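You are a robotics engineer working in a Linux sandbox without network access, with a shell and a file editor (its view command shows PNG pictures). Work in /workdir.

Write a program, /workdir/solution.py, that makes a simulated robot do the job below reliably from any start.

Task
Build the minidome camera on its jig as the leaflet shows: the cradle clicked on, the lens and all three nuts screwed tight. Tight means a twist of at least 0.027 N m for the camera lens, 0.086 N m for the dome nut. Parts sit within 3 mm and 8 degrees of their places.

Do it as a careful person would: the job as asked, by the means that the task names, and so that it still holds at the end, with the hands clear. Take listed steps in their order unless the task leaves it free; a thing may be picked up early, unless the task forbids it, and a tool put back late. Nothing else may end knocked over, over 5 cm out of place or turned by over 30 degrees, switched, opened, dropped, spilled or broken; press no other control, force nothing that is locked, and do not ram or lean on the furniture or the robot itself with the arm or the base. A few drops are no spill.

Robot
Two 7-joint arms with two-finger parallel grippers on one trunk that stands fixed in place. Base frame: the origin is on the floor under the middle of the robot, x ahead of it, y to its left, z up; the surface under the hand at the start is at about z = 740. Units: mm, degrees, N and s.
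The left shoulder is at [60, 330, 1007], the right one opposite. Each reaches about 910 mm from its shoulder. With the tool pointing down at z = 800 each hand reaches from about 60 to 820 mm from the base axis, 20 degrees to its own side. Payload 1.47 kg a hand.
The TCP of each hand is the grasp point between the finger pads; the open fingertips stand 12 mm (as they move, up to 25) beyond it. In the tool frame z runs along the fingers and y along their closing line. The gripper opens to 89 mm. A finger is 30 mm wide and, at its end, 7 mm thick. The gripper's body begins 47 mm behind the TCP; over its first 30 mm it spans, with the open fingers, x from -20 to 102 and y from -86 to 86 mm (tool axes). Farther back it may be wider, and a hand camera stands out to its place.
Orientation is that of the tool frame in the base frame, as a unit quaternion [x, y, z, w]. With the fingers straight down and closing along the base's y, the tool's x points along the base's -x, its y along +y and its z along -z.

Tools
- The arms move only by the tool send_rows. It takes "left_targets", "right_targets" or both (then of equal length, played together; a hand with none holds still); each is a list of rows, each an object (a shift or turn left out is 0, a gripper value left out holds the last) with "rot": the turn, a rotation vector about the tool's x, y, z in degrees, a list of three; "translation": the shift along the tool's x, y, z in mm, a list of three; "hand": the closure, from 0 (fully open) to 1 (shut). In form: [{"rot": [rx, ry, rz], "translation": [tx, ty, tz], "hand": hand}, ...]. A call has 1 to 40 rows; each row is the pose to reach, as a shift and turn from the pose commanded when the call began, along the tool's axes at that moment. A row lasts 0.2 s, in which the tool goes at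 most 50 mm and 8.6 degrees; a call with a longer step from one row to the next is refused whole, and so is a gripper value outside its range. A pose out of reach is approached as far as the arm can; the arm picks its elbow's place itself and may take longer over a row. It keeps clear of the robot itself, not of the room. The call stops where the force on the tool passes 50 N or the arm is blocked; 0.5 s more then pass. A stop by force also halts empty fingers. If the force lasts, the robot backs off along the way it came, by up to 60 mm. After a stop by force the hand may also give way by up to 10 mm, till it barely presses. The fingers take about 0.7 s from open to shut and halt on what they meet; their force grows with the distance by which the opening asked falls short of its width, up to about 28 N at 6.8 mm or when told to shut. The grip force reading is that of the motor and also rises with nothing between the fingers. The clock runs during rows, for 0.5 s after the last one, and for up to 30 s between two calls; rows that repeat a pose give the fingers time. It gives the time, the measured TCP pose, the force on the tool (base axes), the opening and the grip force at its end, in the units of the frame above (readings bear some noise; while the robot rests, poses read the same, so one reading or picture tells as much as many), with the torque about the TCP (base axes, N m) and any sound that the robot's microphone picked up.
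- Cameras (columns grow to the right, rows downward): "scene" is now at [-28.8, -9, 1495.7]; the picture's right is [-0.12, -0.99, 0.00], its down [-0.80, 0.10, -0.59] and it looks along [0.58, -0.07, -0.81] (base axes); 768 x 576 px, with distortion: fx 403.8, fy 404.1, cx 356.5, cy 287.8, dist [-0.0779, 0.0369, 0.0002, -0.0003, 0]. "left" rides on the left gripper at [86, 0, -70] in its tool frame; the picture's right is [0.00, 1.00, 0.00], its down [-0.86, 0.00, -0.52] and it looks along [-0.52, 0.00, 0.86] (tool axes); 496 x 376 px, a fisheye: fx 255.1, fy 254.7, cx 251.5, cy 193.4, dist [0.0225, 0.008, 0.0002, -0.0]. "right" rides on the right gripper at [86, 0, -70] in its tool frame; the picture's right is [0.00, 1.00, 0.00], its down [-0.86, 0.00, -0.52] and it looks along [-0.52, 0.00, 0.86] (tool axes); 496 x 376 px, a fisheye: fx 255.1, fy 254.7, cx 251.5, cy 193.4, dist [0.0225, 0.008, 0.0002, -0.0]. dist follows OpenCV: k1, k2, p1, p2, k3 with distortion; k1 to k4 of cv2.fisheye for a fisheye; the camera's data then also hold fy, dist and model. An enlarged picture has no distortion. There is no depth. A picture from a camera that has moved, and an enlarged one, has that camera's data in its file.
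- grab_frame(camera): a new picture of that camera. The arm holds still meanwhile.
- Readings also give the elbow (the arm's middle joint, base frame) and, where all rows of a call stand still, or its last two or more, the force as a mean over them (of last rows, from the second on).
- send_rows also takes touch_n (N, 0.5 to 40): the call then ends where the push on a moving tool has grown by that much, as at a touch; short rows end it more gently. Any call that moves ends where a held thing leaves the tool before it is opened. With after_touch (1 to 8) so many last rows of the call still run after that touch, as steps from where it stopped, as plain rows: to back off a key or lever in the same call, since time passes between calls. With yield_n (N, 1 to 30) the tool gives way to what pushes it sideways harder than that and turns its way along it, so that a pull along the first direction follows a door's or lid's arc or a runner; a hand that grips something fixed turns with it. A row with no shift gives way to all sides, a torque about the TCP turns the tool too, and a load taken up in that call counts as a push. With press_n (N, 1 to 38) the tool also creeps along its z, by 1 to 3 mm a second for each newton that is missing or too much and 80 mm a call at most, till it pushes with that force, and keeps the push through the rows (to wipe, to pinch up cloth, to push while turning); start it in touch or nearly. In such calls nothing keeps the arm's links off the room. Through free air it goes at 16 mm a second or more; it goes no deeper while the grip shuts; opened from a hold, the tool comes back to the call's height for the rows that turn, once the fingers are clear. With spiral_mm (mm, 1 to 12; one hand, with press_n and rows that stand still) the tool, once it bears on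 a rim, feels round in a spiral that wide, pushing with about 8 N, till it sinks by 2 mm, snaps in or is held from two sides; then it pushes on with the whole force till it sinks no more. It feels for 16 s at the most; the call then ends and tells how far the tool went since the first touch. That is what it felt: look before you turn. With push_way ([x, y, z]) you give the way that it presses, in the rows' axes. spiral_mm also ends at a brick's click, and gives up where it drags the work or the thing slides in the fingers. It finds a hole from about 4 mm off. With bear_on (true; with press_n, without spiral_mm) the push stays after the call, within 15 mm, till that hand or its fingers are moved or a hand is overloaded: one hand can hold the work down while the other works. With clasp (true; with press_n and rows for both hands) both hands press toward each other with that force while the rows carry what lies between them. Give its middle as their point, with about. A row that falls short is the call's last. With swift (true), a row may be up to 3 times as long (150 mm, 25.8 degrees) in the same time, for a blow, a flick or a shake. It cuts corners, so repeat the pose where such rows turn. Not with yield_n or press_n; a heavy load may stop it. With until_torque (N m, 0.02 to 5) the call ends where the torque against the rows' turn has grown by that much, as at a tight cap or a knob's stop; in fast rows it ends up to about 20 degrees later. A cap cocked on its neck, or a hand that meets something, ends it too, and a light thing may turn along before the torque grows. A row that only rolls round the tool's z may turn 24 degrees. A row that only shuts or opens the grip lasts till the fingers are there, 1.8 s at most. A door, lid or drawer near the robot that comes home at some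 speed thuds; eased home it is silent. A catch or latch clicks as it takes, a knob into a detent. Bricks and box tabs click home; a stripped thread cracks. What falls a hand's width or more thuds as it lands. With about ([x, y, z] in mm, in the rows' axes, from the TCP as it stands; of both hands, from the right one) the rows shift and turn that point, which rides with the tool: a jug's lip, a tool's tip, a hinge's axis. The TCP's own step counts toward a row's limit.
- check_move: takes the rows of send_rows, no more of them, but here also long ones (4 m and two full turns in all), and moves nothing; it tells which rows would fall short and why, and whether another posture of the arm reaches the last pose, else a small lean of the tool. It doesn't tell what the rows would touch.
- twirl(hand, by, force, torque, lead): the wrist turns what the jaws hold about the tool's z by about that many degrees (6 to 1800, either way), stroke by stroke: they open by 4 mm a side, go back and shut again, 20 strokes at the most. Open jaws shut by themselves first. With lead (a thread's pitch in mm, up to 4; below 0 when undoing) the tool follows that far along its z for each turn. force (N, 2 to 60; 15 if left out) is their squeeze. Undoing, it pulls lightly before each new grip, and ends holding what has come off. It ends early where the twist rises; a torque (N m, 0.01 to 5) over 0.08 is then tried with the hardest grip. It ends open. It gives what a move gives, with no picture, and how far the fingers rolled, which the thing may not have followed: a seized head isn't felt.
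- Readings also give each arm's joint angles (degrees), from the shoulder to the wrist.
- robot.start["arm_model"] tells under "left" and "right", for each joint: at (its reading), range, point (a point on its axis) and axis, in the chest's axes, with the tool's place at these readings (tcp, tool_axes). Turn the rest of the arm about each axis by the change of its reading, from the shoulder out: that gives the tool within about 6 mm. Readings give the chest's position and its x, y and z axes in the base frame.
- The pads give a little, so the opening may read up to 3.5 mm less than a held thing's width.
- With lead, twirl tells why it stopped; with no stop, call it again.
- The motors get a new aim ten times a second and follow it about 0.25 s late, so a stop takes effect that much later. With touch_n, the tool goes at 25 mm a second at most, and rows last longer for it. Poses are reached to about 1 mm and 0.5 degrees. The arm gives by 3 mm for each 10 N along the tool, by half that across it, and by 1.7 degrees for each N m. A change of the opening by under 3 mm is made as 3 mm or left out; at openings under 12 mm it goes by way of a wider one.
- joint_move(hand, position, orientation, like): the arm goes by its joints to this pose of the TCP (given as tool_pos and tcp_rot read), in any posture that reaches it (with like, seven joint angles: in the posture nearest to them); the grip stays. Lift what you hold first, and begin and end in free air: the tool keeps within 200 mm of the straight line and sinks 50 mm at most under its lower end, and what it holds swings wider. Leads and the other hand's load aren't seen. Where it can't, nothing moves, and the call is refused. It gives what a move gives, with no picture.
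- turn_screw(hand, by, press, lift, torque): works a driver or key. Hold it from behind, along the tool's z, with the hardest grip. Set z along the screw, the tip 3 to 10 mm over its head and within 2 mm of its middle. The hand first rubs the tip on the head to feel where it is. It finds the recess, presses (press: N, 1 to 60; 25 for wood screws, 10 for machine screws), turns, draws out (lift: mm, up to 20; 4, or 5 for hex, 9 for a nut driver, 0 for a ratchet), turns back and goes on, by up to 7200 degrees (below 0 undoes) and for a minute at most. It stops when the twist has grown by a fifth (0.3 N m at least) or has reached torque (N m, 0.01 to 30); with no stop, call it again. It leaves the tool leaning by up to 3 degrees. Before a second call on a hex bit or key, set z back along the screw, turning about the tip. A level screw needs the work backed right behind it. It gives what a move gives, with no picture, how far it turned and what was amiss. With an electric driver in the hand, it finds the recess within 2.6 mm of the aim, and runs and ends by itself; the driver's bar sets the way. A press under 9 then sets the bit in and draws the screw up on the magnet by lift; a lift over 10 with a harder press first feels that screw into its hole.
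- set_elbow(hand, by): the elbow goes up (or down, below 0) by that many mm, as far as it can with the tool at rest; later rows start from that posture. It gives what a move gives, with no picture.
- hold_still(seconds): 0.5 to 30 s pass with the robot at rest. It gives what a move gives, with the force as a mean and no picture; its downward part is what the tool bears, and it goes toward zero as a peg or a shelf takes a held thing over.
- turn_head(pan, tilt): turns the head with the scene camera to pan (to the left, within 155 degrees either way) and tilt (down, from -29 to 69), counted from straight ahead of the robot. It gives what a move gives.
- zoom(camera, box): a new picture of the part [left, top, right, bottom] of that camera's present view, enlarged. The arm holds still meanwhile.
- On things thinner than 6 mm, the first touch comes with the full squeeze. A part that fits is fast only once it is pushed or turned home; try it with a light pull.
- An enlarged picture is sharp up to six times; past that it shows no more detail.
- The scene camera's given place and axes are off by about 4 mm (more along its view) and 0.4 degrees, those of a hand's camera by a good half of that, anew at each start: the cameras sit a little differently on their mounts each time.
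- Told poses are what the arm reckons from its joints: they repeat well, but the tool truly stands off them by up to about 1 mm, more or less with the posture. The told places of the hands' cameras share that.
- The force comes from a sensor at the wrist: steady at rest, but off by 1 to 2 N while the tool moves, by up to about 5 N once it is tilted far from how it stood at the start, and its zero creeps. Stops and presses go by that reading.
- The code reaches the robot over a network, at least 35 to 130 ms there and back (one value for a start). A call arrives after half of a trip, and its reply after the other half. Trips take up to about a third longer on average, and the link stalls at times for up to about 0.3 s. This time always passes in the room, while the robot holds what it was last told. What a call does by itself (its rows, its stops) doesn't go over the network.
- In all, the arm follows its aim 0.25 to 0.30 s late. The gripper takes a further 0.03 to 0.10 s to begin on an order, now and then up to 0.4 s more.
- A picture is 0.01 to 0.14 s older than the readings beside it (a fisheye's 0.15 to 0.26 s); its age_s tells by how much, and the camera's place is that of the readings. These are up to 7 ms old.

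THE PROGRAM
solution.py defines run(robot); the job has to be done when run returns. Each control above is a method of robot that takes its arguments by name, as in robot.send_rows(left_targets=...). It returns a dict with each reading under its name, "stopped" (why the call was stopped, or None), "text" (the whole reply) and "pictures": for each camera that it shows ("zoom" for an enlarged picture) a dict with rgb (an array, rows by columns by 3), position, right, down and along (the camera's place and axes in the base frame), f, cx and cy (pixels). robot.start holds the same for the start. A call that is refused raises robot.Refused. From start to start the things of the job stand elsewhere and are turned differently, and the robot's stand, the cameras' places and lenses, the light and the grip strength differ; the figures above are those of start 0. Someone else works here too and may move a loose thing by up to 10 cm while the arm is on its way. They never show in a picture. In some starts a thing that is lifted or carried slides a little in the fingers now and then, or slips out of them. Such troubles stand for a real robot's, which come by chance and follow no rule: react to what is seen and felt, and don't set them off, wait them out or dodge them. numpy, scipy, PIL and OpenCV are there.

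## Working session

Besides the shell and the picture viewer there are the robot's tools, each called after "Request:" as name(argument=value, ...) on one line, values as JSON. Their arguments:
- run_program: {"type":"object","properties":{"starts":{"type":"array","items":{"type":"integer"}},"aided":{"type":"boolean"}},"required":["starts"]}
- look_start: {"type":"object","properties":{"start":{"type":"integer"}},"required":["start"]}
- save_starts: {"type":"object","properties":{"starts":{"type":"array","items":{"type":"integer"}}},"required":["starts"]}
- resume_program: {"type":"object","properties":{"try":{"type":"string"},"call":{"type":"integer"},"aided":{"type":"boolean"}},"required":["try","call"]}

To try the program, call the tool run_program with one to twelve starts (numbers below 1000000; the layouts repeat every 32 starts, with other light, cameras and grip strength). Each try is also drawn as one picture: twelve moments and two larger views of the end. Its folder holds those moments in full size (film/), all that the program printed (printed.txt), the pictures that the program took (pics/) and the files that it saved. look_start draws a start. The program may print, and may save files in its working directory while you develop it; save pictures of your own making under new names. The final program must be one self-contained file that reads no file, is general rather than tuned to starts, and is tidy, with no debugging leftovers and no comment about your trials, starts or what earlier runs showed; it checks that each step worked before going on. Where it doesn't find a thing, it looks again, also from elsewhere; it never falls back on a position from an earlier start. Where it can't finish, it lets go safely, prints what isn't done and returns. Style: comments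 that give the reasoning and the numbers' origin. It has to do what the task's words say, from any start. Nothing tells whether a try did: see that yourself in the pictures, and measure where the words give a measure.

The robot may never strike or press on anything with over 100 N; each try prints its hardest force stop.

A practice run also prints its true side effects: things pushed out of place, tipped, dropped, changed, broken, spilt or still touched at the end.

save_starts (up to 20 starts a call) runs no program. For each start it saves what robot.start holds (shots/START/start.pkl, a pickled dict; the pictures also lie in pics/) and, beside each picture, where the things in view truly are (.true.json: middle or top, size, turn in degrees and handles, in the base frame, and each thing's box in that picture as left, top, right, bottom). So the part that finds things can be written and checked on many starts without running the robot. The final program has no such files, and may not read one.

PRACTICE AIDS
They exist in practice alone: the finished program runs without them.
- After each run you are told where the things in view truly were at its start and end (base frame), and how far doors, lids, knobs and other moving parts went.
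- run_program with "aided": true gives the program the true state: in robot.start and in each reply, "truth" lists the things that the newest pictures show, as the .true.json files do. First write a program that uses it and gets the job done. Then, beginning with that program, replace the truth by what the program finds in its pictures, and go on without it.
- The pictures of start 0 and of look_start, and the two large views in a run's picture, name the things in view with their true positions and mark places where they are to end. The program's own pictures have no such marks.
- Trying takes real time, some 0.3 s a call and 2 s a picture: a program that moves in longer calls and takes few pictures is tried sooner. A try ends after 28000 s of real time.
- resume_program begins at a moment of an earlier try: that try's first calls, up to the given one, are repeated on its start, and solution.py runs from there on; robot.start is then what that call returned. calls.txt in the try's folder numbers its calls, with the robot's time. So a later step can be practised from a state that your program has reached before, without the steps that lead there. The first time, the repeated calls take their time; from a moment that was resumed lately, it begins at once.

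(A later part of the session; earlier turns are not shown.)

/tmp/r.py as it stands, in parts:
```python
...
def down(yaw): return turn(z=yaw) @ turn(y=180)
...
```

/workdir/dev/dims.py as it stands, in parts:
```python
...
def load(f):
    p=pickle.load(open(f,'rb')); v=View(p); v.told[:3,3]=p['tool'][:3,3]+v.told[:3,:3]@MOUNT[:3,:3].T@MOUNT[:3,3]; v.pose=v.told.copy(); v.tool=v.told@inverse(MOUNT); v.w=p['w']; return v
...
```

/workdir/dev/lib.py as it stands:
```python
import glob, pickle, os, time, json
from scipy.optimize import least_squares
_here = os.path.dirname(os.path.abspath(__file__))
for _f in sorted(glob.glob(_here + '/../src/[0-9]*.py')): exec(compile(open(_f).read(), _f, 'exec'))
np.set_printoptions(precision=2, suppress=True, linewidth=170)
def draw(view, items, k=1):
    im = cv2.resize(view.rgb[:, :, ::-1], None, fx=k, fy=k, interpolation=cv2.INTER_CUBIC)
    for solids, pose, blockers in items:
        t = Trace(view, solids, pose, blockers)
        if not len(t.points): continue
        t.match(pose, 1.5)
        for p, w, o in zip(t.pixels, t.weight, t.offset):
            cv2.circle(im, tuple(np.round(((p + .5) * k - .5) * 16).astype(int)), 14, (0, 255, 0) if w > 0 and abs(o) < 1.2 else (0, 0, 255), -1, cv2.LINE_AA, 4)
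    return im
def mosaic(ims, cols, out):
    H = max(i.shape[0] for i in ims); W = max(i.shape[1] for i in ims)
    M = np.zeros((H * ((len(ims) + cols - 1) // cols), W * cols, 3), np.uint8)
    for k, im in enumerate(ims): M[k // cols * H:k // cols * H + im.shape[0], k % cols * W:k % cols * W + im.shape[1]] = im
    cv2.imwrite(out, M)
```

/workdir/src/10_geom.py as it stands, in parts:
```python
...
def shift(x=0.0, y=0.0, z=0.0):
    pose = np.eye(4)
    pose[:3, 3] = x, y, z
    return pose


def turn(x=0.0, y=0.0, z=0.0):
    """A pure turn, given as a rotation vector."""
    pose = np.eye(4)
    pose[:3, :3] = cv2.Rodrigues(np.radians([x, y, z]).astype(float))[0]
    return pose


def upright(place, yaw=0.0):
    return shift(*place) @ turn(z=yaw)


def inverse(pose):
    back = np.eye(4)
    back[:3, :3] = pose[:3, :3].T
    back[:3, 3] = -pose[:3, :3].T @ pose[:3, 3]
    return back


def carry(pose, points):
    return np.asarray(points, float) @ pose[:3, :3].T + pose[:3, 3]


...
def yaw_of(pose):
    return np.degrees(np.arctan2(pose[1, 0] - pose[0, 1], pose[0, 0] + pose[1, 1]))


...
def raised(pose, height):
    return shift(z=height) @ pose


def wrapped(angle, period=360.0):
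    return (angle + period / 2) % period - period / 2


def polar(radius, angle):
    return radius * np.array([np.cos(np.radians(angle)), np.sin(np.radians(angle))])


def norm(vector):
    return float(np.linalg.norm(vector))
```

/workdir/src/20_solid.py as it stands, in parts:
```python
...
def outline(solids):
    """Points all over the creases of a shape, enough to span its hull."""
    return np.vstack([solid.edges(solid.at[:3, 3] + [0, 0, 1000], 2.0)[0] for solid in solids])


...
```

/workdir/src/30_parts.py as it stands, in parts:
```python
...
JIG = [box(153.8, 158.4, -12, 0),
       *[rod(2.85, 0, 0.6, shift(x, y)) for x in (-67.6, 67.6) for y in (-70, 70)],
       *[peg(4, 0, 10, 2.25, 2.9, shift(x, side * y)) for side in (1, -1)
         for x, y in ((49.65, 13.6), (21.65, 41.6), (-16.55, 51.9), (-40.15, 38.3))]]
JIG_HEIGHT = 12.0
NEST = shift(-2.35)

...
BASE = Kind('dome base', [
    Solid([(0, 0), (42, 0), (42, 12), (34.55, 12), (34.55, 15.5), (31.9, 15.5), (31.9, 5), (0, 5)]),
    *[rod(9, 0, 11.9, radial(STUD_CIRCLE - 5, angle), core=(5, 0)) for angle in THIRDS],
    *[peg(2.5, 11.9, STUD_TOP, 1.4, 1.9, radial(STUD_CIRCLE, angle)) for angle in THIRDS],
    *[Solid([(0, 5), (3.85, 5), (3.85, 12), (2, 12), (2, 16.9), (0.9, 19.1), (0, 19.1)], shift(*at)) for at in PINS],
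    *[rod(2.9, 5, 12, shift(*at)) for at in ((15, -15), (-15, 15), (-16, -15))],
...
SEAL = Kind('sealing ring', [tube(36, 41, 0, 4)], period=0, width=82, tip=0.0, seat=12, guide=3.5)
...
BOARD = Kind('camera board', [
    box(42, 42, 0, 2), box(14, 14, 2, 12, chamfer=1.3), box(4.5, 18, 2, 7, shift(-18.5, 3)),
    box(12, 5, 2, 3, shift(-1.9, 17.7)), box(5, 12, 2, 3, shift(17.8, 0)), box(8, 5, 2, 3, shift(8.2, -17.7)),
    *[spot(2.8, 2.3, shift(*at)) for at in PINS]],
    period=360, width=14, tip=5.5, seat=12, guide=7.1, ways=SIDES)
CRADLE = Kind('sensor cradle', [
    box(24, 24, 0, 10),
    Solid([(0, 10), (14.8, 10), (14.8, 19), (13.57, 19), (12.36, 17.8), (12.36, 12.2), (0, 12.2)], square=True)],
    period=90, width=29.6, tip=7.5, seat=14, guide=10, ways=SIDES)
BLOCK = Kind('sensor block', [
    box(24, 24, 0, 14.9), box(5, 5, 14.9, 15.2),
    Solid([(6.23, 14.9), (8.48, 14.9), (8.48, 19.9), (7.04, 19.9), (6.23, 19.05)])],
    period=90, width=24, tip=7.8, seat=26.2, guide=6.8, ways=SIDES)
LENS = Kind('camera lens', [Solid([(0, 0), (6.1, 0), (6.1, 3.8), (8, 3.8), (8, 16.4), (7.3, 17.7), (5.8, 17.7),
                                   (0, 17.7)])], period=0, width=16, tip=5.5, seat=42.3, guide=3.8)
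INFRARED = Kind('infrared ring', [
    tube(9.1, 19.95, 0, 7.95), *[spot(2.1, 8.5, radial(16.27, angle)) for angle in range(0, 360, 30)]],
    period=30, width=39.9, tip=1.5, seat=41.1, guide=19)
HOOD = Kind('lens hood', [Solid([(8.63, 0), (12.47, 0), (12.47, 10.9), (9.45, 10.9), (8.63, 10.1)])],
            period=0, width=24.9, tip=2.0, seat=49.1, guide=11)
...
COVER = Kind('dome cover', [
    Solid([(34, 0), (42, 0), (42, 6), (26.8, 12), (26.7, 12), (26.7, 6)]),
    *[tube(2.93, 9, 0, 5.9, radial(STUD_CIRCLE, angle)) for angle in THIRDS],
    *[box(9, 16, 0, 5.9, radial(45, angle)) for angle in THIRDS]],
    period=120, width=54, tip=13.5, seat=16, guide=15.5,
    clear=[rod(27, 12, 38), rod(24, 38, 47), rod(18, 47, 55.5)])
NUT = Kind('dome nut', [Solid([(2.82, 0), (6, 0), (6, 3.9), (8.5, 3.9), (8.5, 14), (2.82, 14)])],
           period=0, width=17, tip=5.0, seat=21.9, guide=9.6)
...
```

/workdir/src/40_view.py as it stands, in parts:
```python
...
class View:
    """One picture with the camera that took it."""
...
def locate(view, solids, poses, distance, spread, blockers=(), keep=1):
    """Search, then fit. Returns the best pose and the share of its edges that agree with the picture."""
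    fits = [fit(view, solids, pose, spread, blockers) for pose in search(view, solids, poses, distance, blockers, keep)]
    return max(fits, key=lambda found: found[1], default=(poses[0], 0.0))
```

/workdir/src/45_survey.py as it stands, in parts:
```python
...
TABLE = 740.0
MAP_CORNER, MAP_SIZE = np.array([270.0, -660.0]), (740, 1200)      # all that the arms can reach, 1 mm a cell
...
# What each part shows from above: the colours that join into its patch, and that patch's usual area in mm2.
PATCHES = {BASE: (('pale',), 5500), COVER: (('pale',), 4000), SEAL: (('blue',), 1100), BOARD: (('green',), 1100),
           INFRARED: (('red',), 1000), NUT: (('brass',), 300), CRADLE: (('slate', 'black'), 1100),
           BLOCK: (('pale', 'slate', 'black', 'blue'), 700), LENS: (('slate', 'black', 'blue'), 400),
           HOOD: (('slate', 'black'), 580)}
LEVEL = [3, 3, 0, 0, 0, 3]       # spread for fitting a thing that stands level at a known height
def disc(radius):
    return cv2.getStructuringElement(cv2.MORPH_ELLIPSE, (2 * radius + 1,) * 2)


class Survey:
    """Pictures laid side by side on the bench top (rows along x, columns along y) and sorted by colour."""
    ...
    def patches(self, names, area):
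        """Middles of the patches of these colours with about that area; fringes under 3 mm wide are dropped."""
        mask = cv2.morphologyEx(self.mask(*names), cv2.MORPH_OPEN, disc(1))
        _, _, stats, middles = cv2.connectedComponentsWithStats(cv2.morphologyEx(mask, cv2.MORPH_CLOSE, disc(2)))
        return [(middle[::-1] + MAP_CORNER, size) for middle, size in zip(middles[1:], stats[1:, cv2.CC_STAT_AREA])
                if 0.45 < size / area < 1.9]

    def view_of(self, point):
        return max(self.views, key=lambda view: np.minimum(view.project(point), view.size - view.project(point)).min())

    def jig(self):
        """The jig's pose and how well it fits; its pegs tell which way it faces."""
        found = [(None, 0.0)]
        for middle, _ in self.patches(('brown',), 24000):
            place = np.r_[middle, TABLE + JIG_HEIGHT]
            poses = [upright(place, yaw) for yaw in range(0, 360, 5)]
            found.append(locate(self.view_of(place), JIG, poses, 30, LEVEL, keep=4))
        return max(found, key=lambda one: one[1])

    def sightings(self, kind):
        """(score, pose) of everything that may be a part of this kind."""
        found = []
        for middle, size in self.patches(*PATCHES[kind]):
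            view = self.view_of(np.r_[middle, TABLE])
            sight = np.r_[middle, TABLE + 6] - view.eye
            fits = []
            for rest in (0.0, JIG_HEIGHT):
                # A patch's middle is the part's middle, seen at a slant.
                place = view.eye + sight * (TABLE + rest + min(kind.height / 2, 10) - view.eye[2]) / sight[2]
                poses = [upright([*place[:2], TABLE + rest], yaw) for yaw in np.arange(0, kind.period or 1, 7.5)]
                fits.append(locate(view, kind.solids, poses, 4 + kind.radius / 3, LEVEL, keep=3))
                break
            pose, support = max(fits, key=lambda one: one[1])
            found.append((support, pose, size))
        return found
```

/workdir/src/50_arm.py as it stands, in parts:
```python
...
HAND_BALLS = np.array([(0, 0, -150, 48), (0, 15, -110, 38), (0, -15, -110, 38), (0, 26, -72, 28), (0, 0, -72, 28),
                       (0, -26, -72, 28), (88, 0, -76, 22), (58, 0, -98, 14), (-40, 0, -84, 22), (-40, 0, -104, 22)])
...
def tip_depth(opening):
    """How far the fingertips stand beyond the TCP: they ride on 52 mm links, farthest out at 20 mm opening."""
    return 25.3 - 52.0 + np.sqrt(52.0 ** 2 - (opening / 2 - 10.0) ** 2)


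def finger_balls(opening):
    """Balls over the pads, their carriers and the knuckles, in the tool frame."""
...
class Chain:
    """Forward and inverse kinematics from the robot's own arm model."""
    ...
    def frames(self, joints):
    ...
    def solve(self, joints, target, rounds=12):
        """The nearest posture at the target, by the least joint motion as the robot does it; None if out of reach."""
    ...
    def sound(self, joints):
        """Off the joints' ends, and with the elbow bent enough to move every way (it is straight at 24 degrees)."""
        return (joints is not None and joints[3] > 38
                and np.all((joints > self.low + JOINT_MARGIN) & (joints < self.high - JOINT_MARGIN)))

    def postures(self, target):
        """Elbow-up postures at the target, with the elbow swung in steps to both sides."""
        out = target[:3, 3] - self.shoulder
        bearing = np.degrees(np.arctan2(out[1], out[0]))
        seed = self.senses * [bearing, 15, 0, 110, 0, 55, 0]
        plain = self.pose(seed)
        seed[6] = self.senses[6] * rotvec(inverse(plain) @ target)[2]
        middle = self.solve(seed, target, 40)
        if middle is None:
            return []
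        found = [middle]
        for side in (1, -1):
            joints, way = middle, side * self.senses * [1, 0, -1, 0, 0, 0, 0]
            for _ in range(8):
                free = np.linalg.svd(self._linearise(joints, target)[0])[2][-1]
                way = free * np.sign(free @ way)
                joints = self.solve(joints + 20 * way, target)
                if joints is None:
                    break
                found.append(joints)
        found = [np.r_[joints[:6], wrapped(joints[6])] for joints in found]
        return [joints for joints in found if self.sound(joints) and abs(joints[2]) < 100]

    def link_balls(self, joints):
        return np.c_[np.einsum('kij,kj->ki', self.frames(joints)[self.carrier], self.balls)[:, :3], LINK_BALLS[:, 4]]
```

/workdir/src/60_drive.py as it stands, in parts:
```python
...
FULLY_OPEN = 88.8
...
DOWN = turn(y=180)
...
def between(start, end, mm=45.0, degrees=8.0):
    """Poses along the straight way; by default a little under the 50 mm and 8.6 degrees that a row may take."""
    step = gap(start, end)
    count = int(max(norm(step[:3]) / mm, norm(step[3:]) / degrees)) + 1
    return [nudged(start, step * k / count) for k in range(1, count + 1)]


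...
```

View /workdir/pics/a.png

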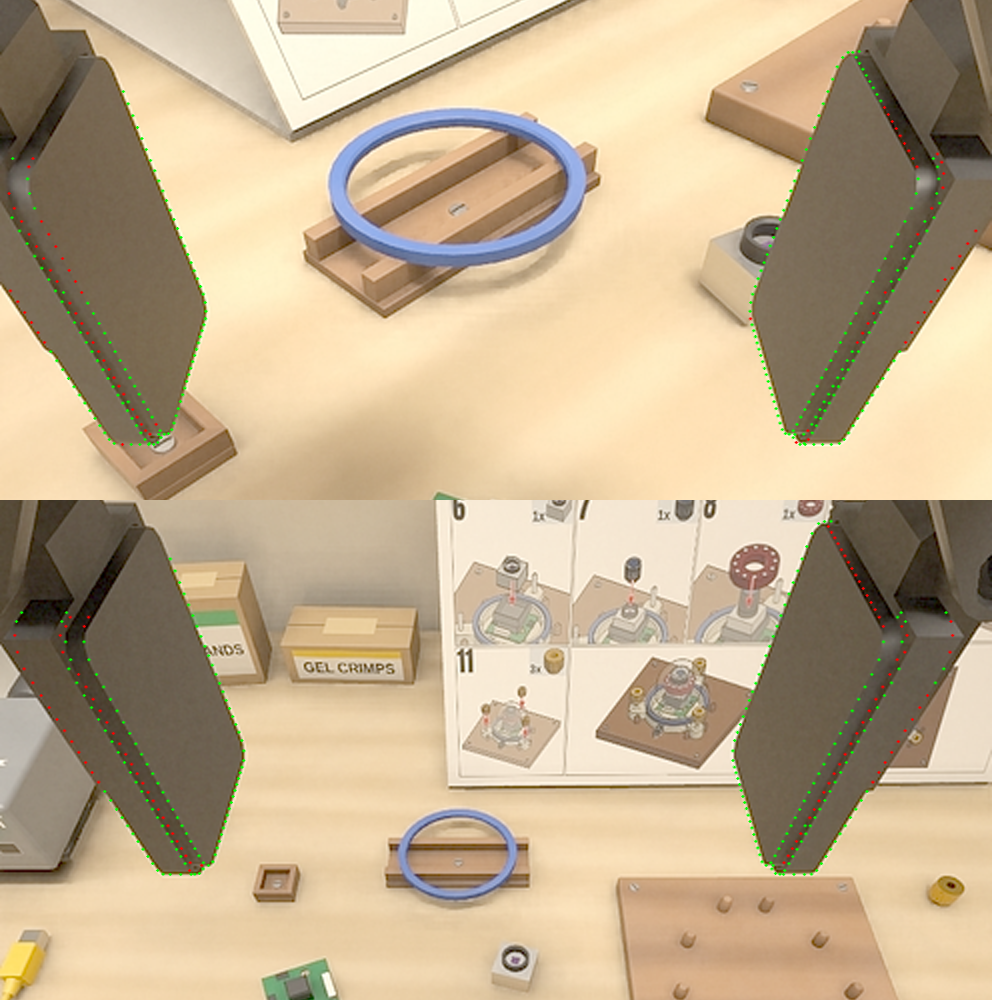

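```bash
cd /workdir
python3 - <<'E'
s=open('src/45_survey.py').read()
a=s.index('    def sightings(self, kind):')
s=s[:a]+'''    def wall(self, jig):
        """The y at which the bench meets the side wall: the sharpest step from dark to light right of the jig."""
        profile = np.log(np.median(self.rgb[:500, :int(jig[1, 3] - MAP_CORNER[1]) - 150, 1], axis=0) + 4)
        step = profile[6:] - profile[:-6]
        return MAP_CORNER[1] + (np.argmax(step) + 3 if step.max() > 0.1 else 0)

    def cover(self, solids, pose):
        """The cells that a shape hides, with 6 mm to spare."""
        eye, points = self.view_of(pose[:3, 3]).eye, carry(pose, outline(solids))
        cells = (eye + (points - eye) * (TABLE + 6 - eye[2]) / (points[:, 2:] - eye[2]))[:, :2] - MAP_CORNER
        mask = np.zeros(MAP_SIZE, np.uint8)
        cv2.fillConvexPoly(mask, cv2.convexHull(cells[:, ::-1].astype(np.int32)), 1)
        return cv2.dilate(mask, disc(6)) > 0

    def clutter(self, known):
        """Cells with something on them that is not wood and not known; lone specks are dropped."""
        return cv2.morphologyEx((1 - self.mask('wood')) * ~known, cv2.MORPH_OPEN, disc(1)) > 0

    def parts(self, wanted, taken):
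        """Finds the wanted kinds (one entry for each piece) outside the taken cells. Returns (kind, pose) pairs.

        Kinds whose patches look alike are told apart by their edges, the most telling shapes first. What fits
        clearly is dealt out first; a part that lies askew fits poorly and gets what is left.
        """
        wanted, taken, found = list(wanted), taken.copy(), []
        sightings = {kind: [(middle, *self._sighting(kind, middle)) for middle in self.patches(*PATCHES[kind])
                            if not taken[tuple((middle - MAP_CORNER).astype(int))]]
                     for kind in PATCHES if kind in wanted}
        for needed in (0.55, 0.25):
            for kind, seen in sightings.items():
                for middle, pose, support in sorted(seen, key=lambda one: -one[2]):
                    if kind in wanted and support > needed and not taken[tuple((middle - MAP_CORNER).astype(int))]:
                        wanted.remove(kind)
                        found.append((kind, pose))
                        taken |= self.cover(kind.bulk, pose)
        return found

    def _sighting(self, kind, middle):
        view = self.view_of(np.r_[middle, TABLE])
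        foot = TABLE + RACK_HEIGHT * (kind is SEAL)
        # A patch's middle is the middle of the part's body, seen at a slant.
        sight = np.r_[middle, TABLE + 6] - view.eye
        place = view.eye + sight * (foot + min(kind.height / 2, 10) - view.eye[2]) / sight[2]
        poses = [upright([*place[:2], foot], yaw) for yaw in np.arange(0, kind.period or 1, 7.5)]
        return locate(view, kind.solids, poses, 4 + kind.radius / 3, LEVEL, keep=3)


def wider_than(mask, width):
    """The parts of a mask that are at least this wide, once its gaps are closed."""
    closed = ndimage.distance_transform_edt(ndimage.distance_transform_edt(~mask) <= 8) > 8
    core = ndimage.distance_transform_edt(ndimage.binary_fill_holes(closed)) > width / 2
    return ndimage.distance_transform_edt(~core) <= width / 2 + 2 if core.any() else core


'''
s=s.replace('''        return [(middle[::-1] + MAP_CORNER, size) for middle, size in zip(middles[1:], stats[1:, cv2.CC_STAT_AREA])
                if 0.45 < size / area < 1.9]''','''        return [middle[::-1] + MAP_CORNER for middle, size in zip(middles[1:], stats[1:, cv2.CC_STAT_AREA])
                if 0.45 < size / area < 1.9]''')
s=s.replace("for middle, _ in self.patches(('brown',), 24000):","for middle in self.patches(('brown',), 24000):")
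s=s.replace('''PATCHES = {BASE: (('pale',), 5500), COVER: (('pale',), 4000), SEAL: (('blue',), 1100), BOARD: (('green',), 1100),
           INFRARED: (('red',), 1000), NUT: (('brass',), 300), CRADLE: (('slate', 'black'), 1100),
           BLOCK: (('pale', 'slate', 'black', 'blue'), 700), LENS: (('slate', 'black', 'blue'), 400),
           HOOD: (('slate', 'black'), 580)}''','''PATCHES = {BASE: (('pale',), 6500), COVER: (('pale',), 4600), SEAL: (('blue',), 1400), BOARD: (('green',), 1100),
           INFRARED: (('red',), 1100), NUT: (('brass',), 340), CRADLE: (('slate', 'black'), 1200),
           BLOCK: (('pale', 'slate', 'black', 'blue'), 600), HOOD: (('slate', 'black'), 580),
           LENS: (('slate', 'black', 'blue'), 330)}''')
open('src/45_survey.py','w').write(s)
s=open('src/30_parts.py').read()
s=s.replace("JIG_HEIGHT = 12.0\n","JIG_HEIGHT = RACK_HEIGHT = 12.0       # the rack is what the sealing ring waits on\n")
open('src/30_parts.py','w').write(s)
E
cat > dev/t_survey.py <<'E'
import sys; sys.path.insert(0,'dev')
from lib import *
NAME={'dome base':BASE,'dome cover':COVER,'blue sealing ring':SEAL,'camera board':BOARD,'sensor cradle':CRADLE,'sensor block':BLOCK,'camera lens':LENS,'infrared ring':INFRARED,'lens hood':HOOD,'dome nut':NUT}
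ims=[]
for f in sorted(glob.glob('runs/006_start*/survey.pkl')):
    d=pickle.load(open(f,'rb')); t0=time.time(); S=Survey([View(t) for t in d['tiles']]); t1=time.time()
    J,q=S.jig(); T=d['scene']['truth']; r=[t for t in T if 'sealing' in t['name']][0]['centre']
    err=J[:2,3]-[r[0]-97.6,r[1]-189.9]; known=S.cover(JIG,J); wall=S.wall(J)
    tall=wider_than(S.clutter(known),120)
    found=S.parts([*NAME.values(),NUT,NUT],tall); out=[]
    for k,p in found:
        known|=S.cover(k.bulk,p); out.append(int(min(norm(p[:2,3]-err-t['centre'][:2]) for t in T if NAME.get(t['name']) is k)))
    c=S.clutter(known); b=wider_than(c,50)
    im=(S.rgb*.8).astype(np.uint8); im[c]=(0,255,0); im[b]=(255,255,0); im[tall]=(255,0,0); im[:,int(wall-MAP_CORNER[1])]=(0,0,255)
    ims.append(cv2.resize(im[::-1,::-1,::-1],None,fx=.42,fy=.42,interpolation=cv2.INTER_AREA))
    print(f[9:16],'wall',round(wall-J[1,3]),len(found),out,round(time.time()-t0,1))
mosaic(ims,3,'pics/a.png')
E
python3 dev/t_survey.py
```

```text
start0/ wall -442 12 [1, 10, 1, 1, 2, 1, 2, 1, 0, 0, 1, 2] 11.9
start10 wall -441 12 [4, 9, 1, 2, 1, 1, 1, 2, 1, 0, 1, 8] 12.8
start12 wall -442 12 [4, 10, 0, 2, 2, 2, 2, 1, 2, 2, 1, 1] 12.1
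start13 wall -445 12 [2, 13, 3, 2, 2, 5, 0, 2, 6, 1, 2, 2] 11.6
start14 wall -443 12 [3, 11, 2, 2, 1, 0, 2, 1, 1, 1, 1, 1] 12.2
start33 wall -445 12 [4, 10, 1, 1, 0, 0, 1, 1, 1, 2, 1, 0] 11.4
start35 wall -446 12 [7, 9, 4, 6, 1, 1, 0, 2, 4, 5, 0, 0] 11.1
start38 wall -444 12 [2, 9, 1, 2, 1, 1, 2, 2, 0, 1, 2, 1] 10.6
start4/ wall -443 12 [2, 10, 1, 2, 2, 2, 1, 1, 1, 3, 1, 1] 10.1
start43 wall -444 12 [1, 10, 0, 0, 0, 0, 0, 0, 0, 1, 1, 0] 10.5
start5/ wall -445 12 [1, 10, 2, 11, 2, 3, 2, 1, 2, 2, 2, 3] 9.7
start8/ wall -440 12 [0, 9, 1, 0, 3, 2, 1, 2, 2, 3, 4, 2] 9.4
```

View /workdir/pics/a.png

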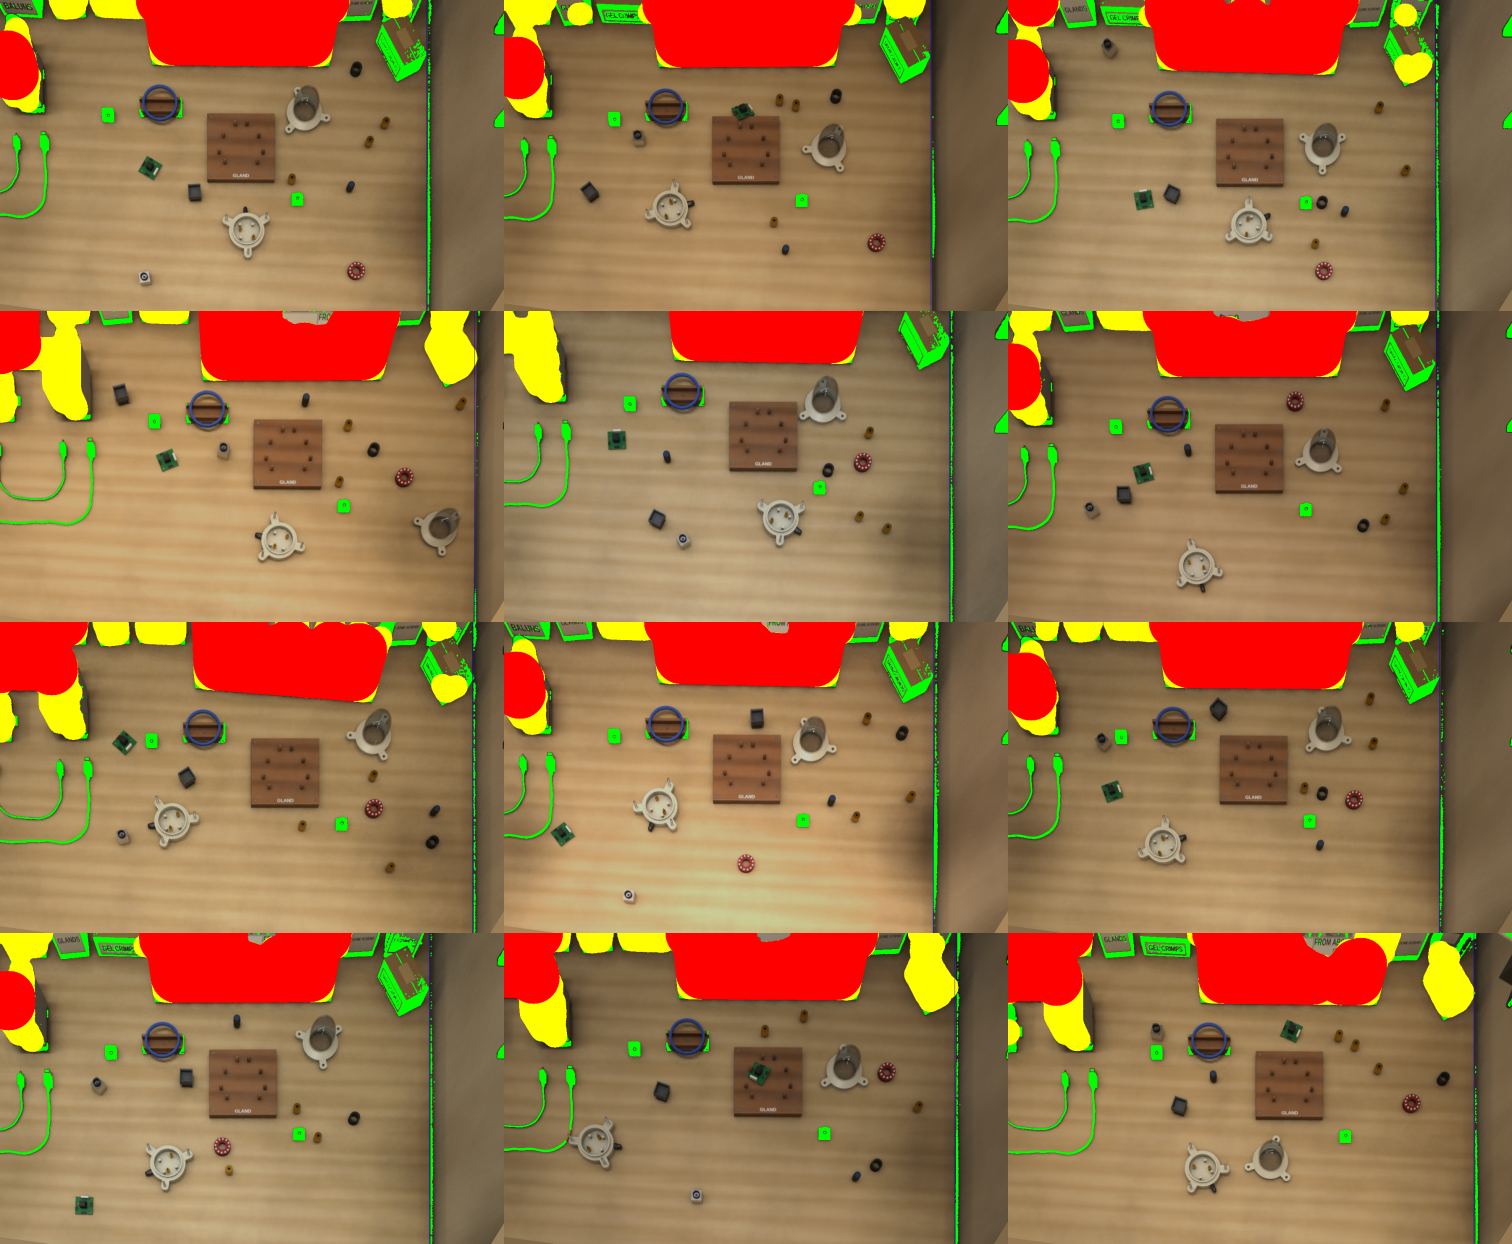

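```bash
cd /workdir; cat > src/70_plan.py <<'E'
# ---------------------------------------------------------------- keeping clear

LINK_MARGIN, HAND_MARGIN, FINGER_MARGIN = 15.0, 8.0, 2.0       # mm; the link balls are true to about 5 mm


class Space:
    """What a moving arm has to keep clear of: the side wall, the bench top, fixtures and shapes.

    Fixtures come as (height, map of the distance to their footprint), with the map's corner in the base frame.
    """

    def __init__(self, wall, solids, fixtures=(), corner=MAP_CORNER):
        self.wall, self.fixtures, self.corner = wall, fixtures, corner
        self.back = np.array([solid.back for solid in solids])
        self.rounding = np.array([0.0 if solid.square else solid.profile[:, 0].max() for solid in solids])
        self.low, self.high = np.array([solid.low for solid in solids]), np.array([solid.high for solid in solids])

    def room(self, balls, table=True):
        """The free distance round each ball."""
        local = np.einsum('nij,mj->mni', self.back[:, :3, :3], balls[:, :3]) + self.back[:, :3, 3]
        beside = np.maximum(np.abs(local[..., :2]) - self.high[:, :2] + self.rounding[:, None], 0)
        beside = np.maximum(np.hypot(beside[..., 0], beside[..., 1]) - self.rounding, 0)
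        beyond = np.maximum(np.maximum(self.low[:, 2] - local[..., 2], local[..., 2] - self.high[:, 2]), 0)
        free = [np.hypot(beside, beyond).min(axis=1), balls[:, 1] - self.wall]
        if table:
            free.append(balls[:, 2] - TABLE)
        cells = balls[:, :2] - self.corner
        mapped = np.clip(cells, 0, np.array(MAP_SIZE) - 1).astype(int)
        for height, distance in self.fixtures:
            beside = distance[mapped[:, 0], mapped[:, 1]] + np.maximum(-cells[:, 0], 0)
            free.append(np.hypot(beside, np.maximum(balls[:, 2] - TABLE - height, 0)))
        return np.min(free, axis=0) - balls[:, 3]

    def body_slack(self, chain, joints):
        """How much nearer the links and the gripper's body could come to anything."""
        links, hand = chain.link_balls(joints), placed(HAND_BALLS, chain.pose(joints))
        room = self.room(np.vstack([links, hand]))
        return min(room[:len(links)].min() - LINK_MARGIN, room[len(links):].min() - HAND_MARGIN)

    def finger_slack(self, tool, opening):
        return self.room(placed(finger_balls(opening), tool), table=False).min() - FINGER_MARGIN

    def slack(self, chain, joints, opening):
        """The same for the whole arm in free travel, where the fingers too keep well away."""
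        fingertips = self.room(placed(finger_balls(opening), chain.pose(joints))).min() - LINK_MARGIN
        return min(self.body_slack(chain, joints), fingertips)

    def rehearse(self, chain, joints, poses):
        """Follows tool poses as rows would. Returns the last joints and the least slack, or None if it can't be."""
        least = np.inf
        for pose in poses:
            joints = chain.solve(joints, pose)
            if not chain.sound(joints):
                return None
            least = min(least, self.body_slack(chain, joints))
            if least < 0:
                return None
        return joints, least

    def route(self, chain, start, end, opening):
        """Postures to pass on a joint move from start to end: none if the straight way is free, else one.

        An arm that is already too near something may stay that near, but not come nearer.
        """
        floor = min(0.0, self.slack(chain, start, opening), self.slack(chain, end, opening)) - 0.3

        def free(first, second):
            count = int(np.abs((second - first) / [3, 3, 3, 3, 6, 6, 10]).max()) + 3
            return all(self.slack(chain, first + (second - first) * share, opening) > floor
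                       for share in np.r_[0.02, np.arange(1, count) / count])

        if free(start, end):
            return [end]
        chance = np.random.default_rng(0)
        for scatter in np.linspace(8, 35, 300):
            via = start + (end - start) * chance.uniform(0.1, 0.9) + scatter * chance.normal(size=7) * VIA_SCATTER
            if chain.sound(via) and self.slack(chain, via, opening) > 8 and free(start, via) and free(via, end):
                return [via, end]
        return None


VIA_SCATTER = np.array([1, 1, 1, 0.7, 0.2, 0.5, 0])      # it is the shoulder and the elbow that dodge


def placed(balls, pose):
    return np.c_[carry(pose, balls[:, :3]), balls[:, 3]]


# ---------------------------------------------------------------- ways to take and carry a part

SPARE = 7.0          # mm that each open finger stands off the part
BACK_OFF = 100.0     # from this far back along the fingers the camera has its first look


def gape(kind):
    return min(kind.width + 2 * SPARE, FULLY_OPEN)


def grasp(kind, way, tilt=0.0):
    """The tool's pose in the part's frame. A tilt is about the closing line, so the pads stay flat on the part.

    The pad's lower corner has a radius of 4.3 mm and lies 11.7 mm off the middle; the more the hand tilts,
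    the more that corner does the holding.
    """
    corner = 11.7 * np.clip(tilt / 25, -1, 1)
    height = kind.tip + 4.3 + (11.7 - abs(corner)) * abs(np.sin(np.radians(tilt)))
    return (shift(kind.aside, 0, height) @ turn(z=way) @ DOWN @ turn(y=tilt)
            @ shift(corner, 0, 4.3 - tip_depth(kind.width)))


def carrying(space, kind, start, end):
    """Poses of a part from start to end: straight up, across as low as is safe, and straight down."""
    ring = [(*polar(kind.radius - 6, angle), 6, 6) for angle in range(0, 360, 30)]
    balls = np.array([(0, 0, 6, 6), *ring])
    for height in TABLE + np.array([35, 55, 75, 95, 115]):
        height = max(height, start[2, 3] + 20, end[2, 3])
        up, over = raised(start, height - start[2, 3]), raised(end, height - end[2, 3])
        across = between(up, over, mm=40)
        if all(space.room(placed(balls, pose)).min() > 10 for pose in between(up, over, mm=10)):
            break
    return [*between(start, up, mm=25), *across, *between(over, end, mm=25)]


class Plan:
    """One arm takes a part with a grasp and brings it to a goal, starting in a posture at the first look."""

    def __init__(self, arm, hold, goal, hover, joints):
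        self.arm, self.hold, self.goal, self.hover, self.joints = arm, hold, goal, hover, joints

    def slack(self, space, thing, joints):
        """The least slack of the arm from this posture on, or None if the plan can't be carried out."""
        at_part = thing.pose @ self.hold
        if space.finger_slack(at_part, gape(thing.kind)) < 0:
            return None
        way = [*carrying(space, thing.kind, thing.pose, raised(self.goal, self.hover)), self.goal]
        outcome = space.rehearse(self.arm.chain, joints, [*between(self.arm.chain.pose(joints), at_part),
                                                          *[pose @ self.hold for pose in way]])
        return outcome and outcome[1]


def best_plan(arm, space, thing, goals, hover, tilt=0.0, suits=lambda tool: True):
    """Tries grasps, the roomiest first, with the goals that need the least turning. Returns a Plan or None."""
    kind, chain = thing.kind, arm.chain
    holds = []
    for way in kind.ways or range(0, 360, 15):
        hold = grasp(kind, way, tilt)
        tool = thing.pose @ hold
        slack = space.finger_slack(tool, gape(kind))
        if slack >= 0 and chain.may_reach(tool):
            holds.append((abs(chain.roll(tool)) / 60 - min(slack, 8), way, hold))
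    for _, _, hold in sorted(holds):
        near = [goal for goal in goals if suits(goal @ hold) and chain.may_reach(goal @ hold)]
        near.sort(key=lambda goal: abs(chain.roll(goal @ hold) - chain.roll(thing.pose @ hold))
                  + abs(chain.roll(goal @ hold)) + norm(goal[:3, 3] - thing.pose[:3, 3]))
        look = thing.pose @ hold @ shift(z=-BACK_OFF)
        postures = [joints for joints in (chain.postures(look) if near else [])
                    if space.slack(chain, joints, FULLY_OPEN) >= 0]
        postures.sort(key=lambda joints: abs(joints[2]) / 3 - min(space.body_slack(chain, joints), 25))
        for goal in near[:3]:
            for joints in postures[:4]:
                plan = Plan(arm, hold, goal, hover, joints)
                if plan.slack(space, thing, joints) is not None:
                    return plan
    return None


E
python3 - <<'E'
s=open('/workdir/src/50_arm.py').read()
s=s.replace('''    def postures(self, target):''','''    def may_reach(self, target):
        """A quick test: the stretched arm holds its wrist 648 mm from the shoulder, and the wrist lies 268 mm
        behind the TCP and 76 mm to the side."""
        out = carry(target, [0, 0, -WRIST_BACK]) - self.shoulder
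        along = abs(out @ target[:3, 2])
        return np.hypot(np.sqrt(max(out @ out - along ** 2, 0)) - 76, along) < 648

    def roll(self, target):
        """About where the last joint stands at the target, with the elbow up."""
        out = target[:2, 3] - self.shoulder[:2]
        return wrapped(np.degrees(np.arctan2(out[1], out[0])) - yaw_of(target @ turn(y=180)) - 180)

    def postures(self, target):''')
open('/workdir/src/50_arm.py','w').write(s)
E
python3 - <<'E'
import sys; sys.path.insert(0,'/workdir/dev')
from lib import *
o=pickle.load(open('/workdir/shots/0/start.pkl','rb')); ch=Chain(o['arm_model']['right'],shift(0,0,1007))
q=np.array([0,76,0,24,0,80,0.]); F=ch.frames(q); T=ch.pose(q)
P=np.array([carry(F[k],ch.points[k]) for k in range(7)]); print(P); print(carry(inverse(T),P)); print(norm(P[5]-ch.shoulder), T[:3,3]); print(norm(P[5][[0,2]]-P[1][[0,2]]))
E
```

```text
[[  60.   -330.   1007.  ]
 [  60.   -330.   1007.  ]
 [ 344.33 -329.99 1077.95]
 [ 356.99 -330.01 1026.99]
 [ 707.78 -329.92 1043.89]
 [ 707.78 -329.92 1043.89]
 [ 783.74 -329.92  946.87]]
[[-723.68    0.02 -209.96]
 [-723.68    0.02 -209.96]
 [-439.35    0.05 -280.89]
 [-426.69    0.06 -229.94]
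 [ -75.9     0.01 -246.82]
 [ -75.9     0.01 -246.82]
 [   0.06    0.01 -149.8 ]]
648.8276411292586 [ 783.69 -329.92  797.07]
648.8276361442678
```

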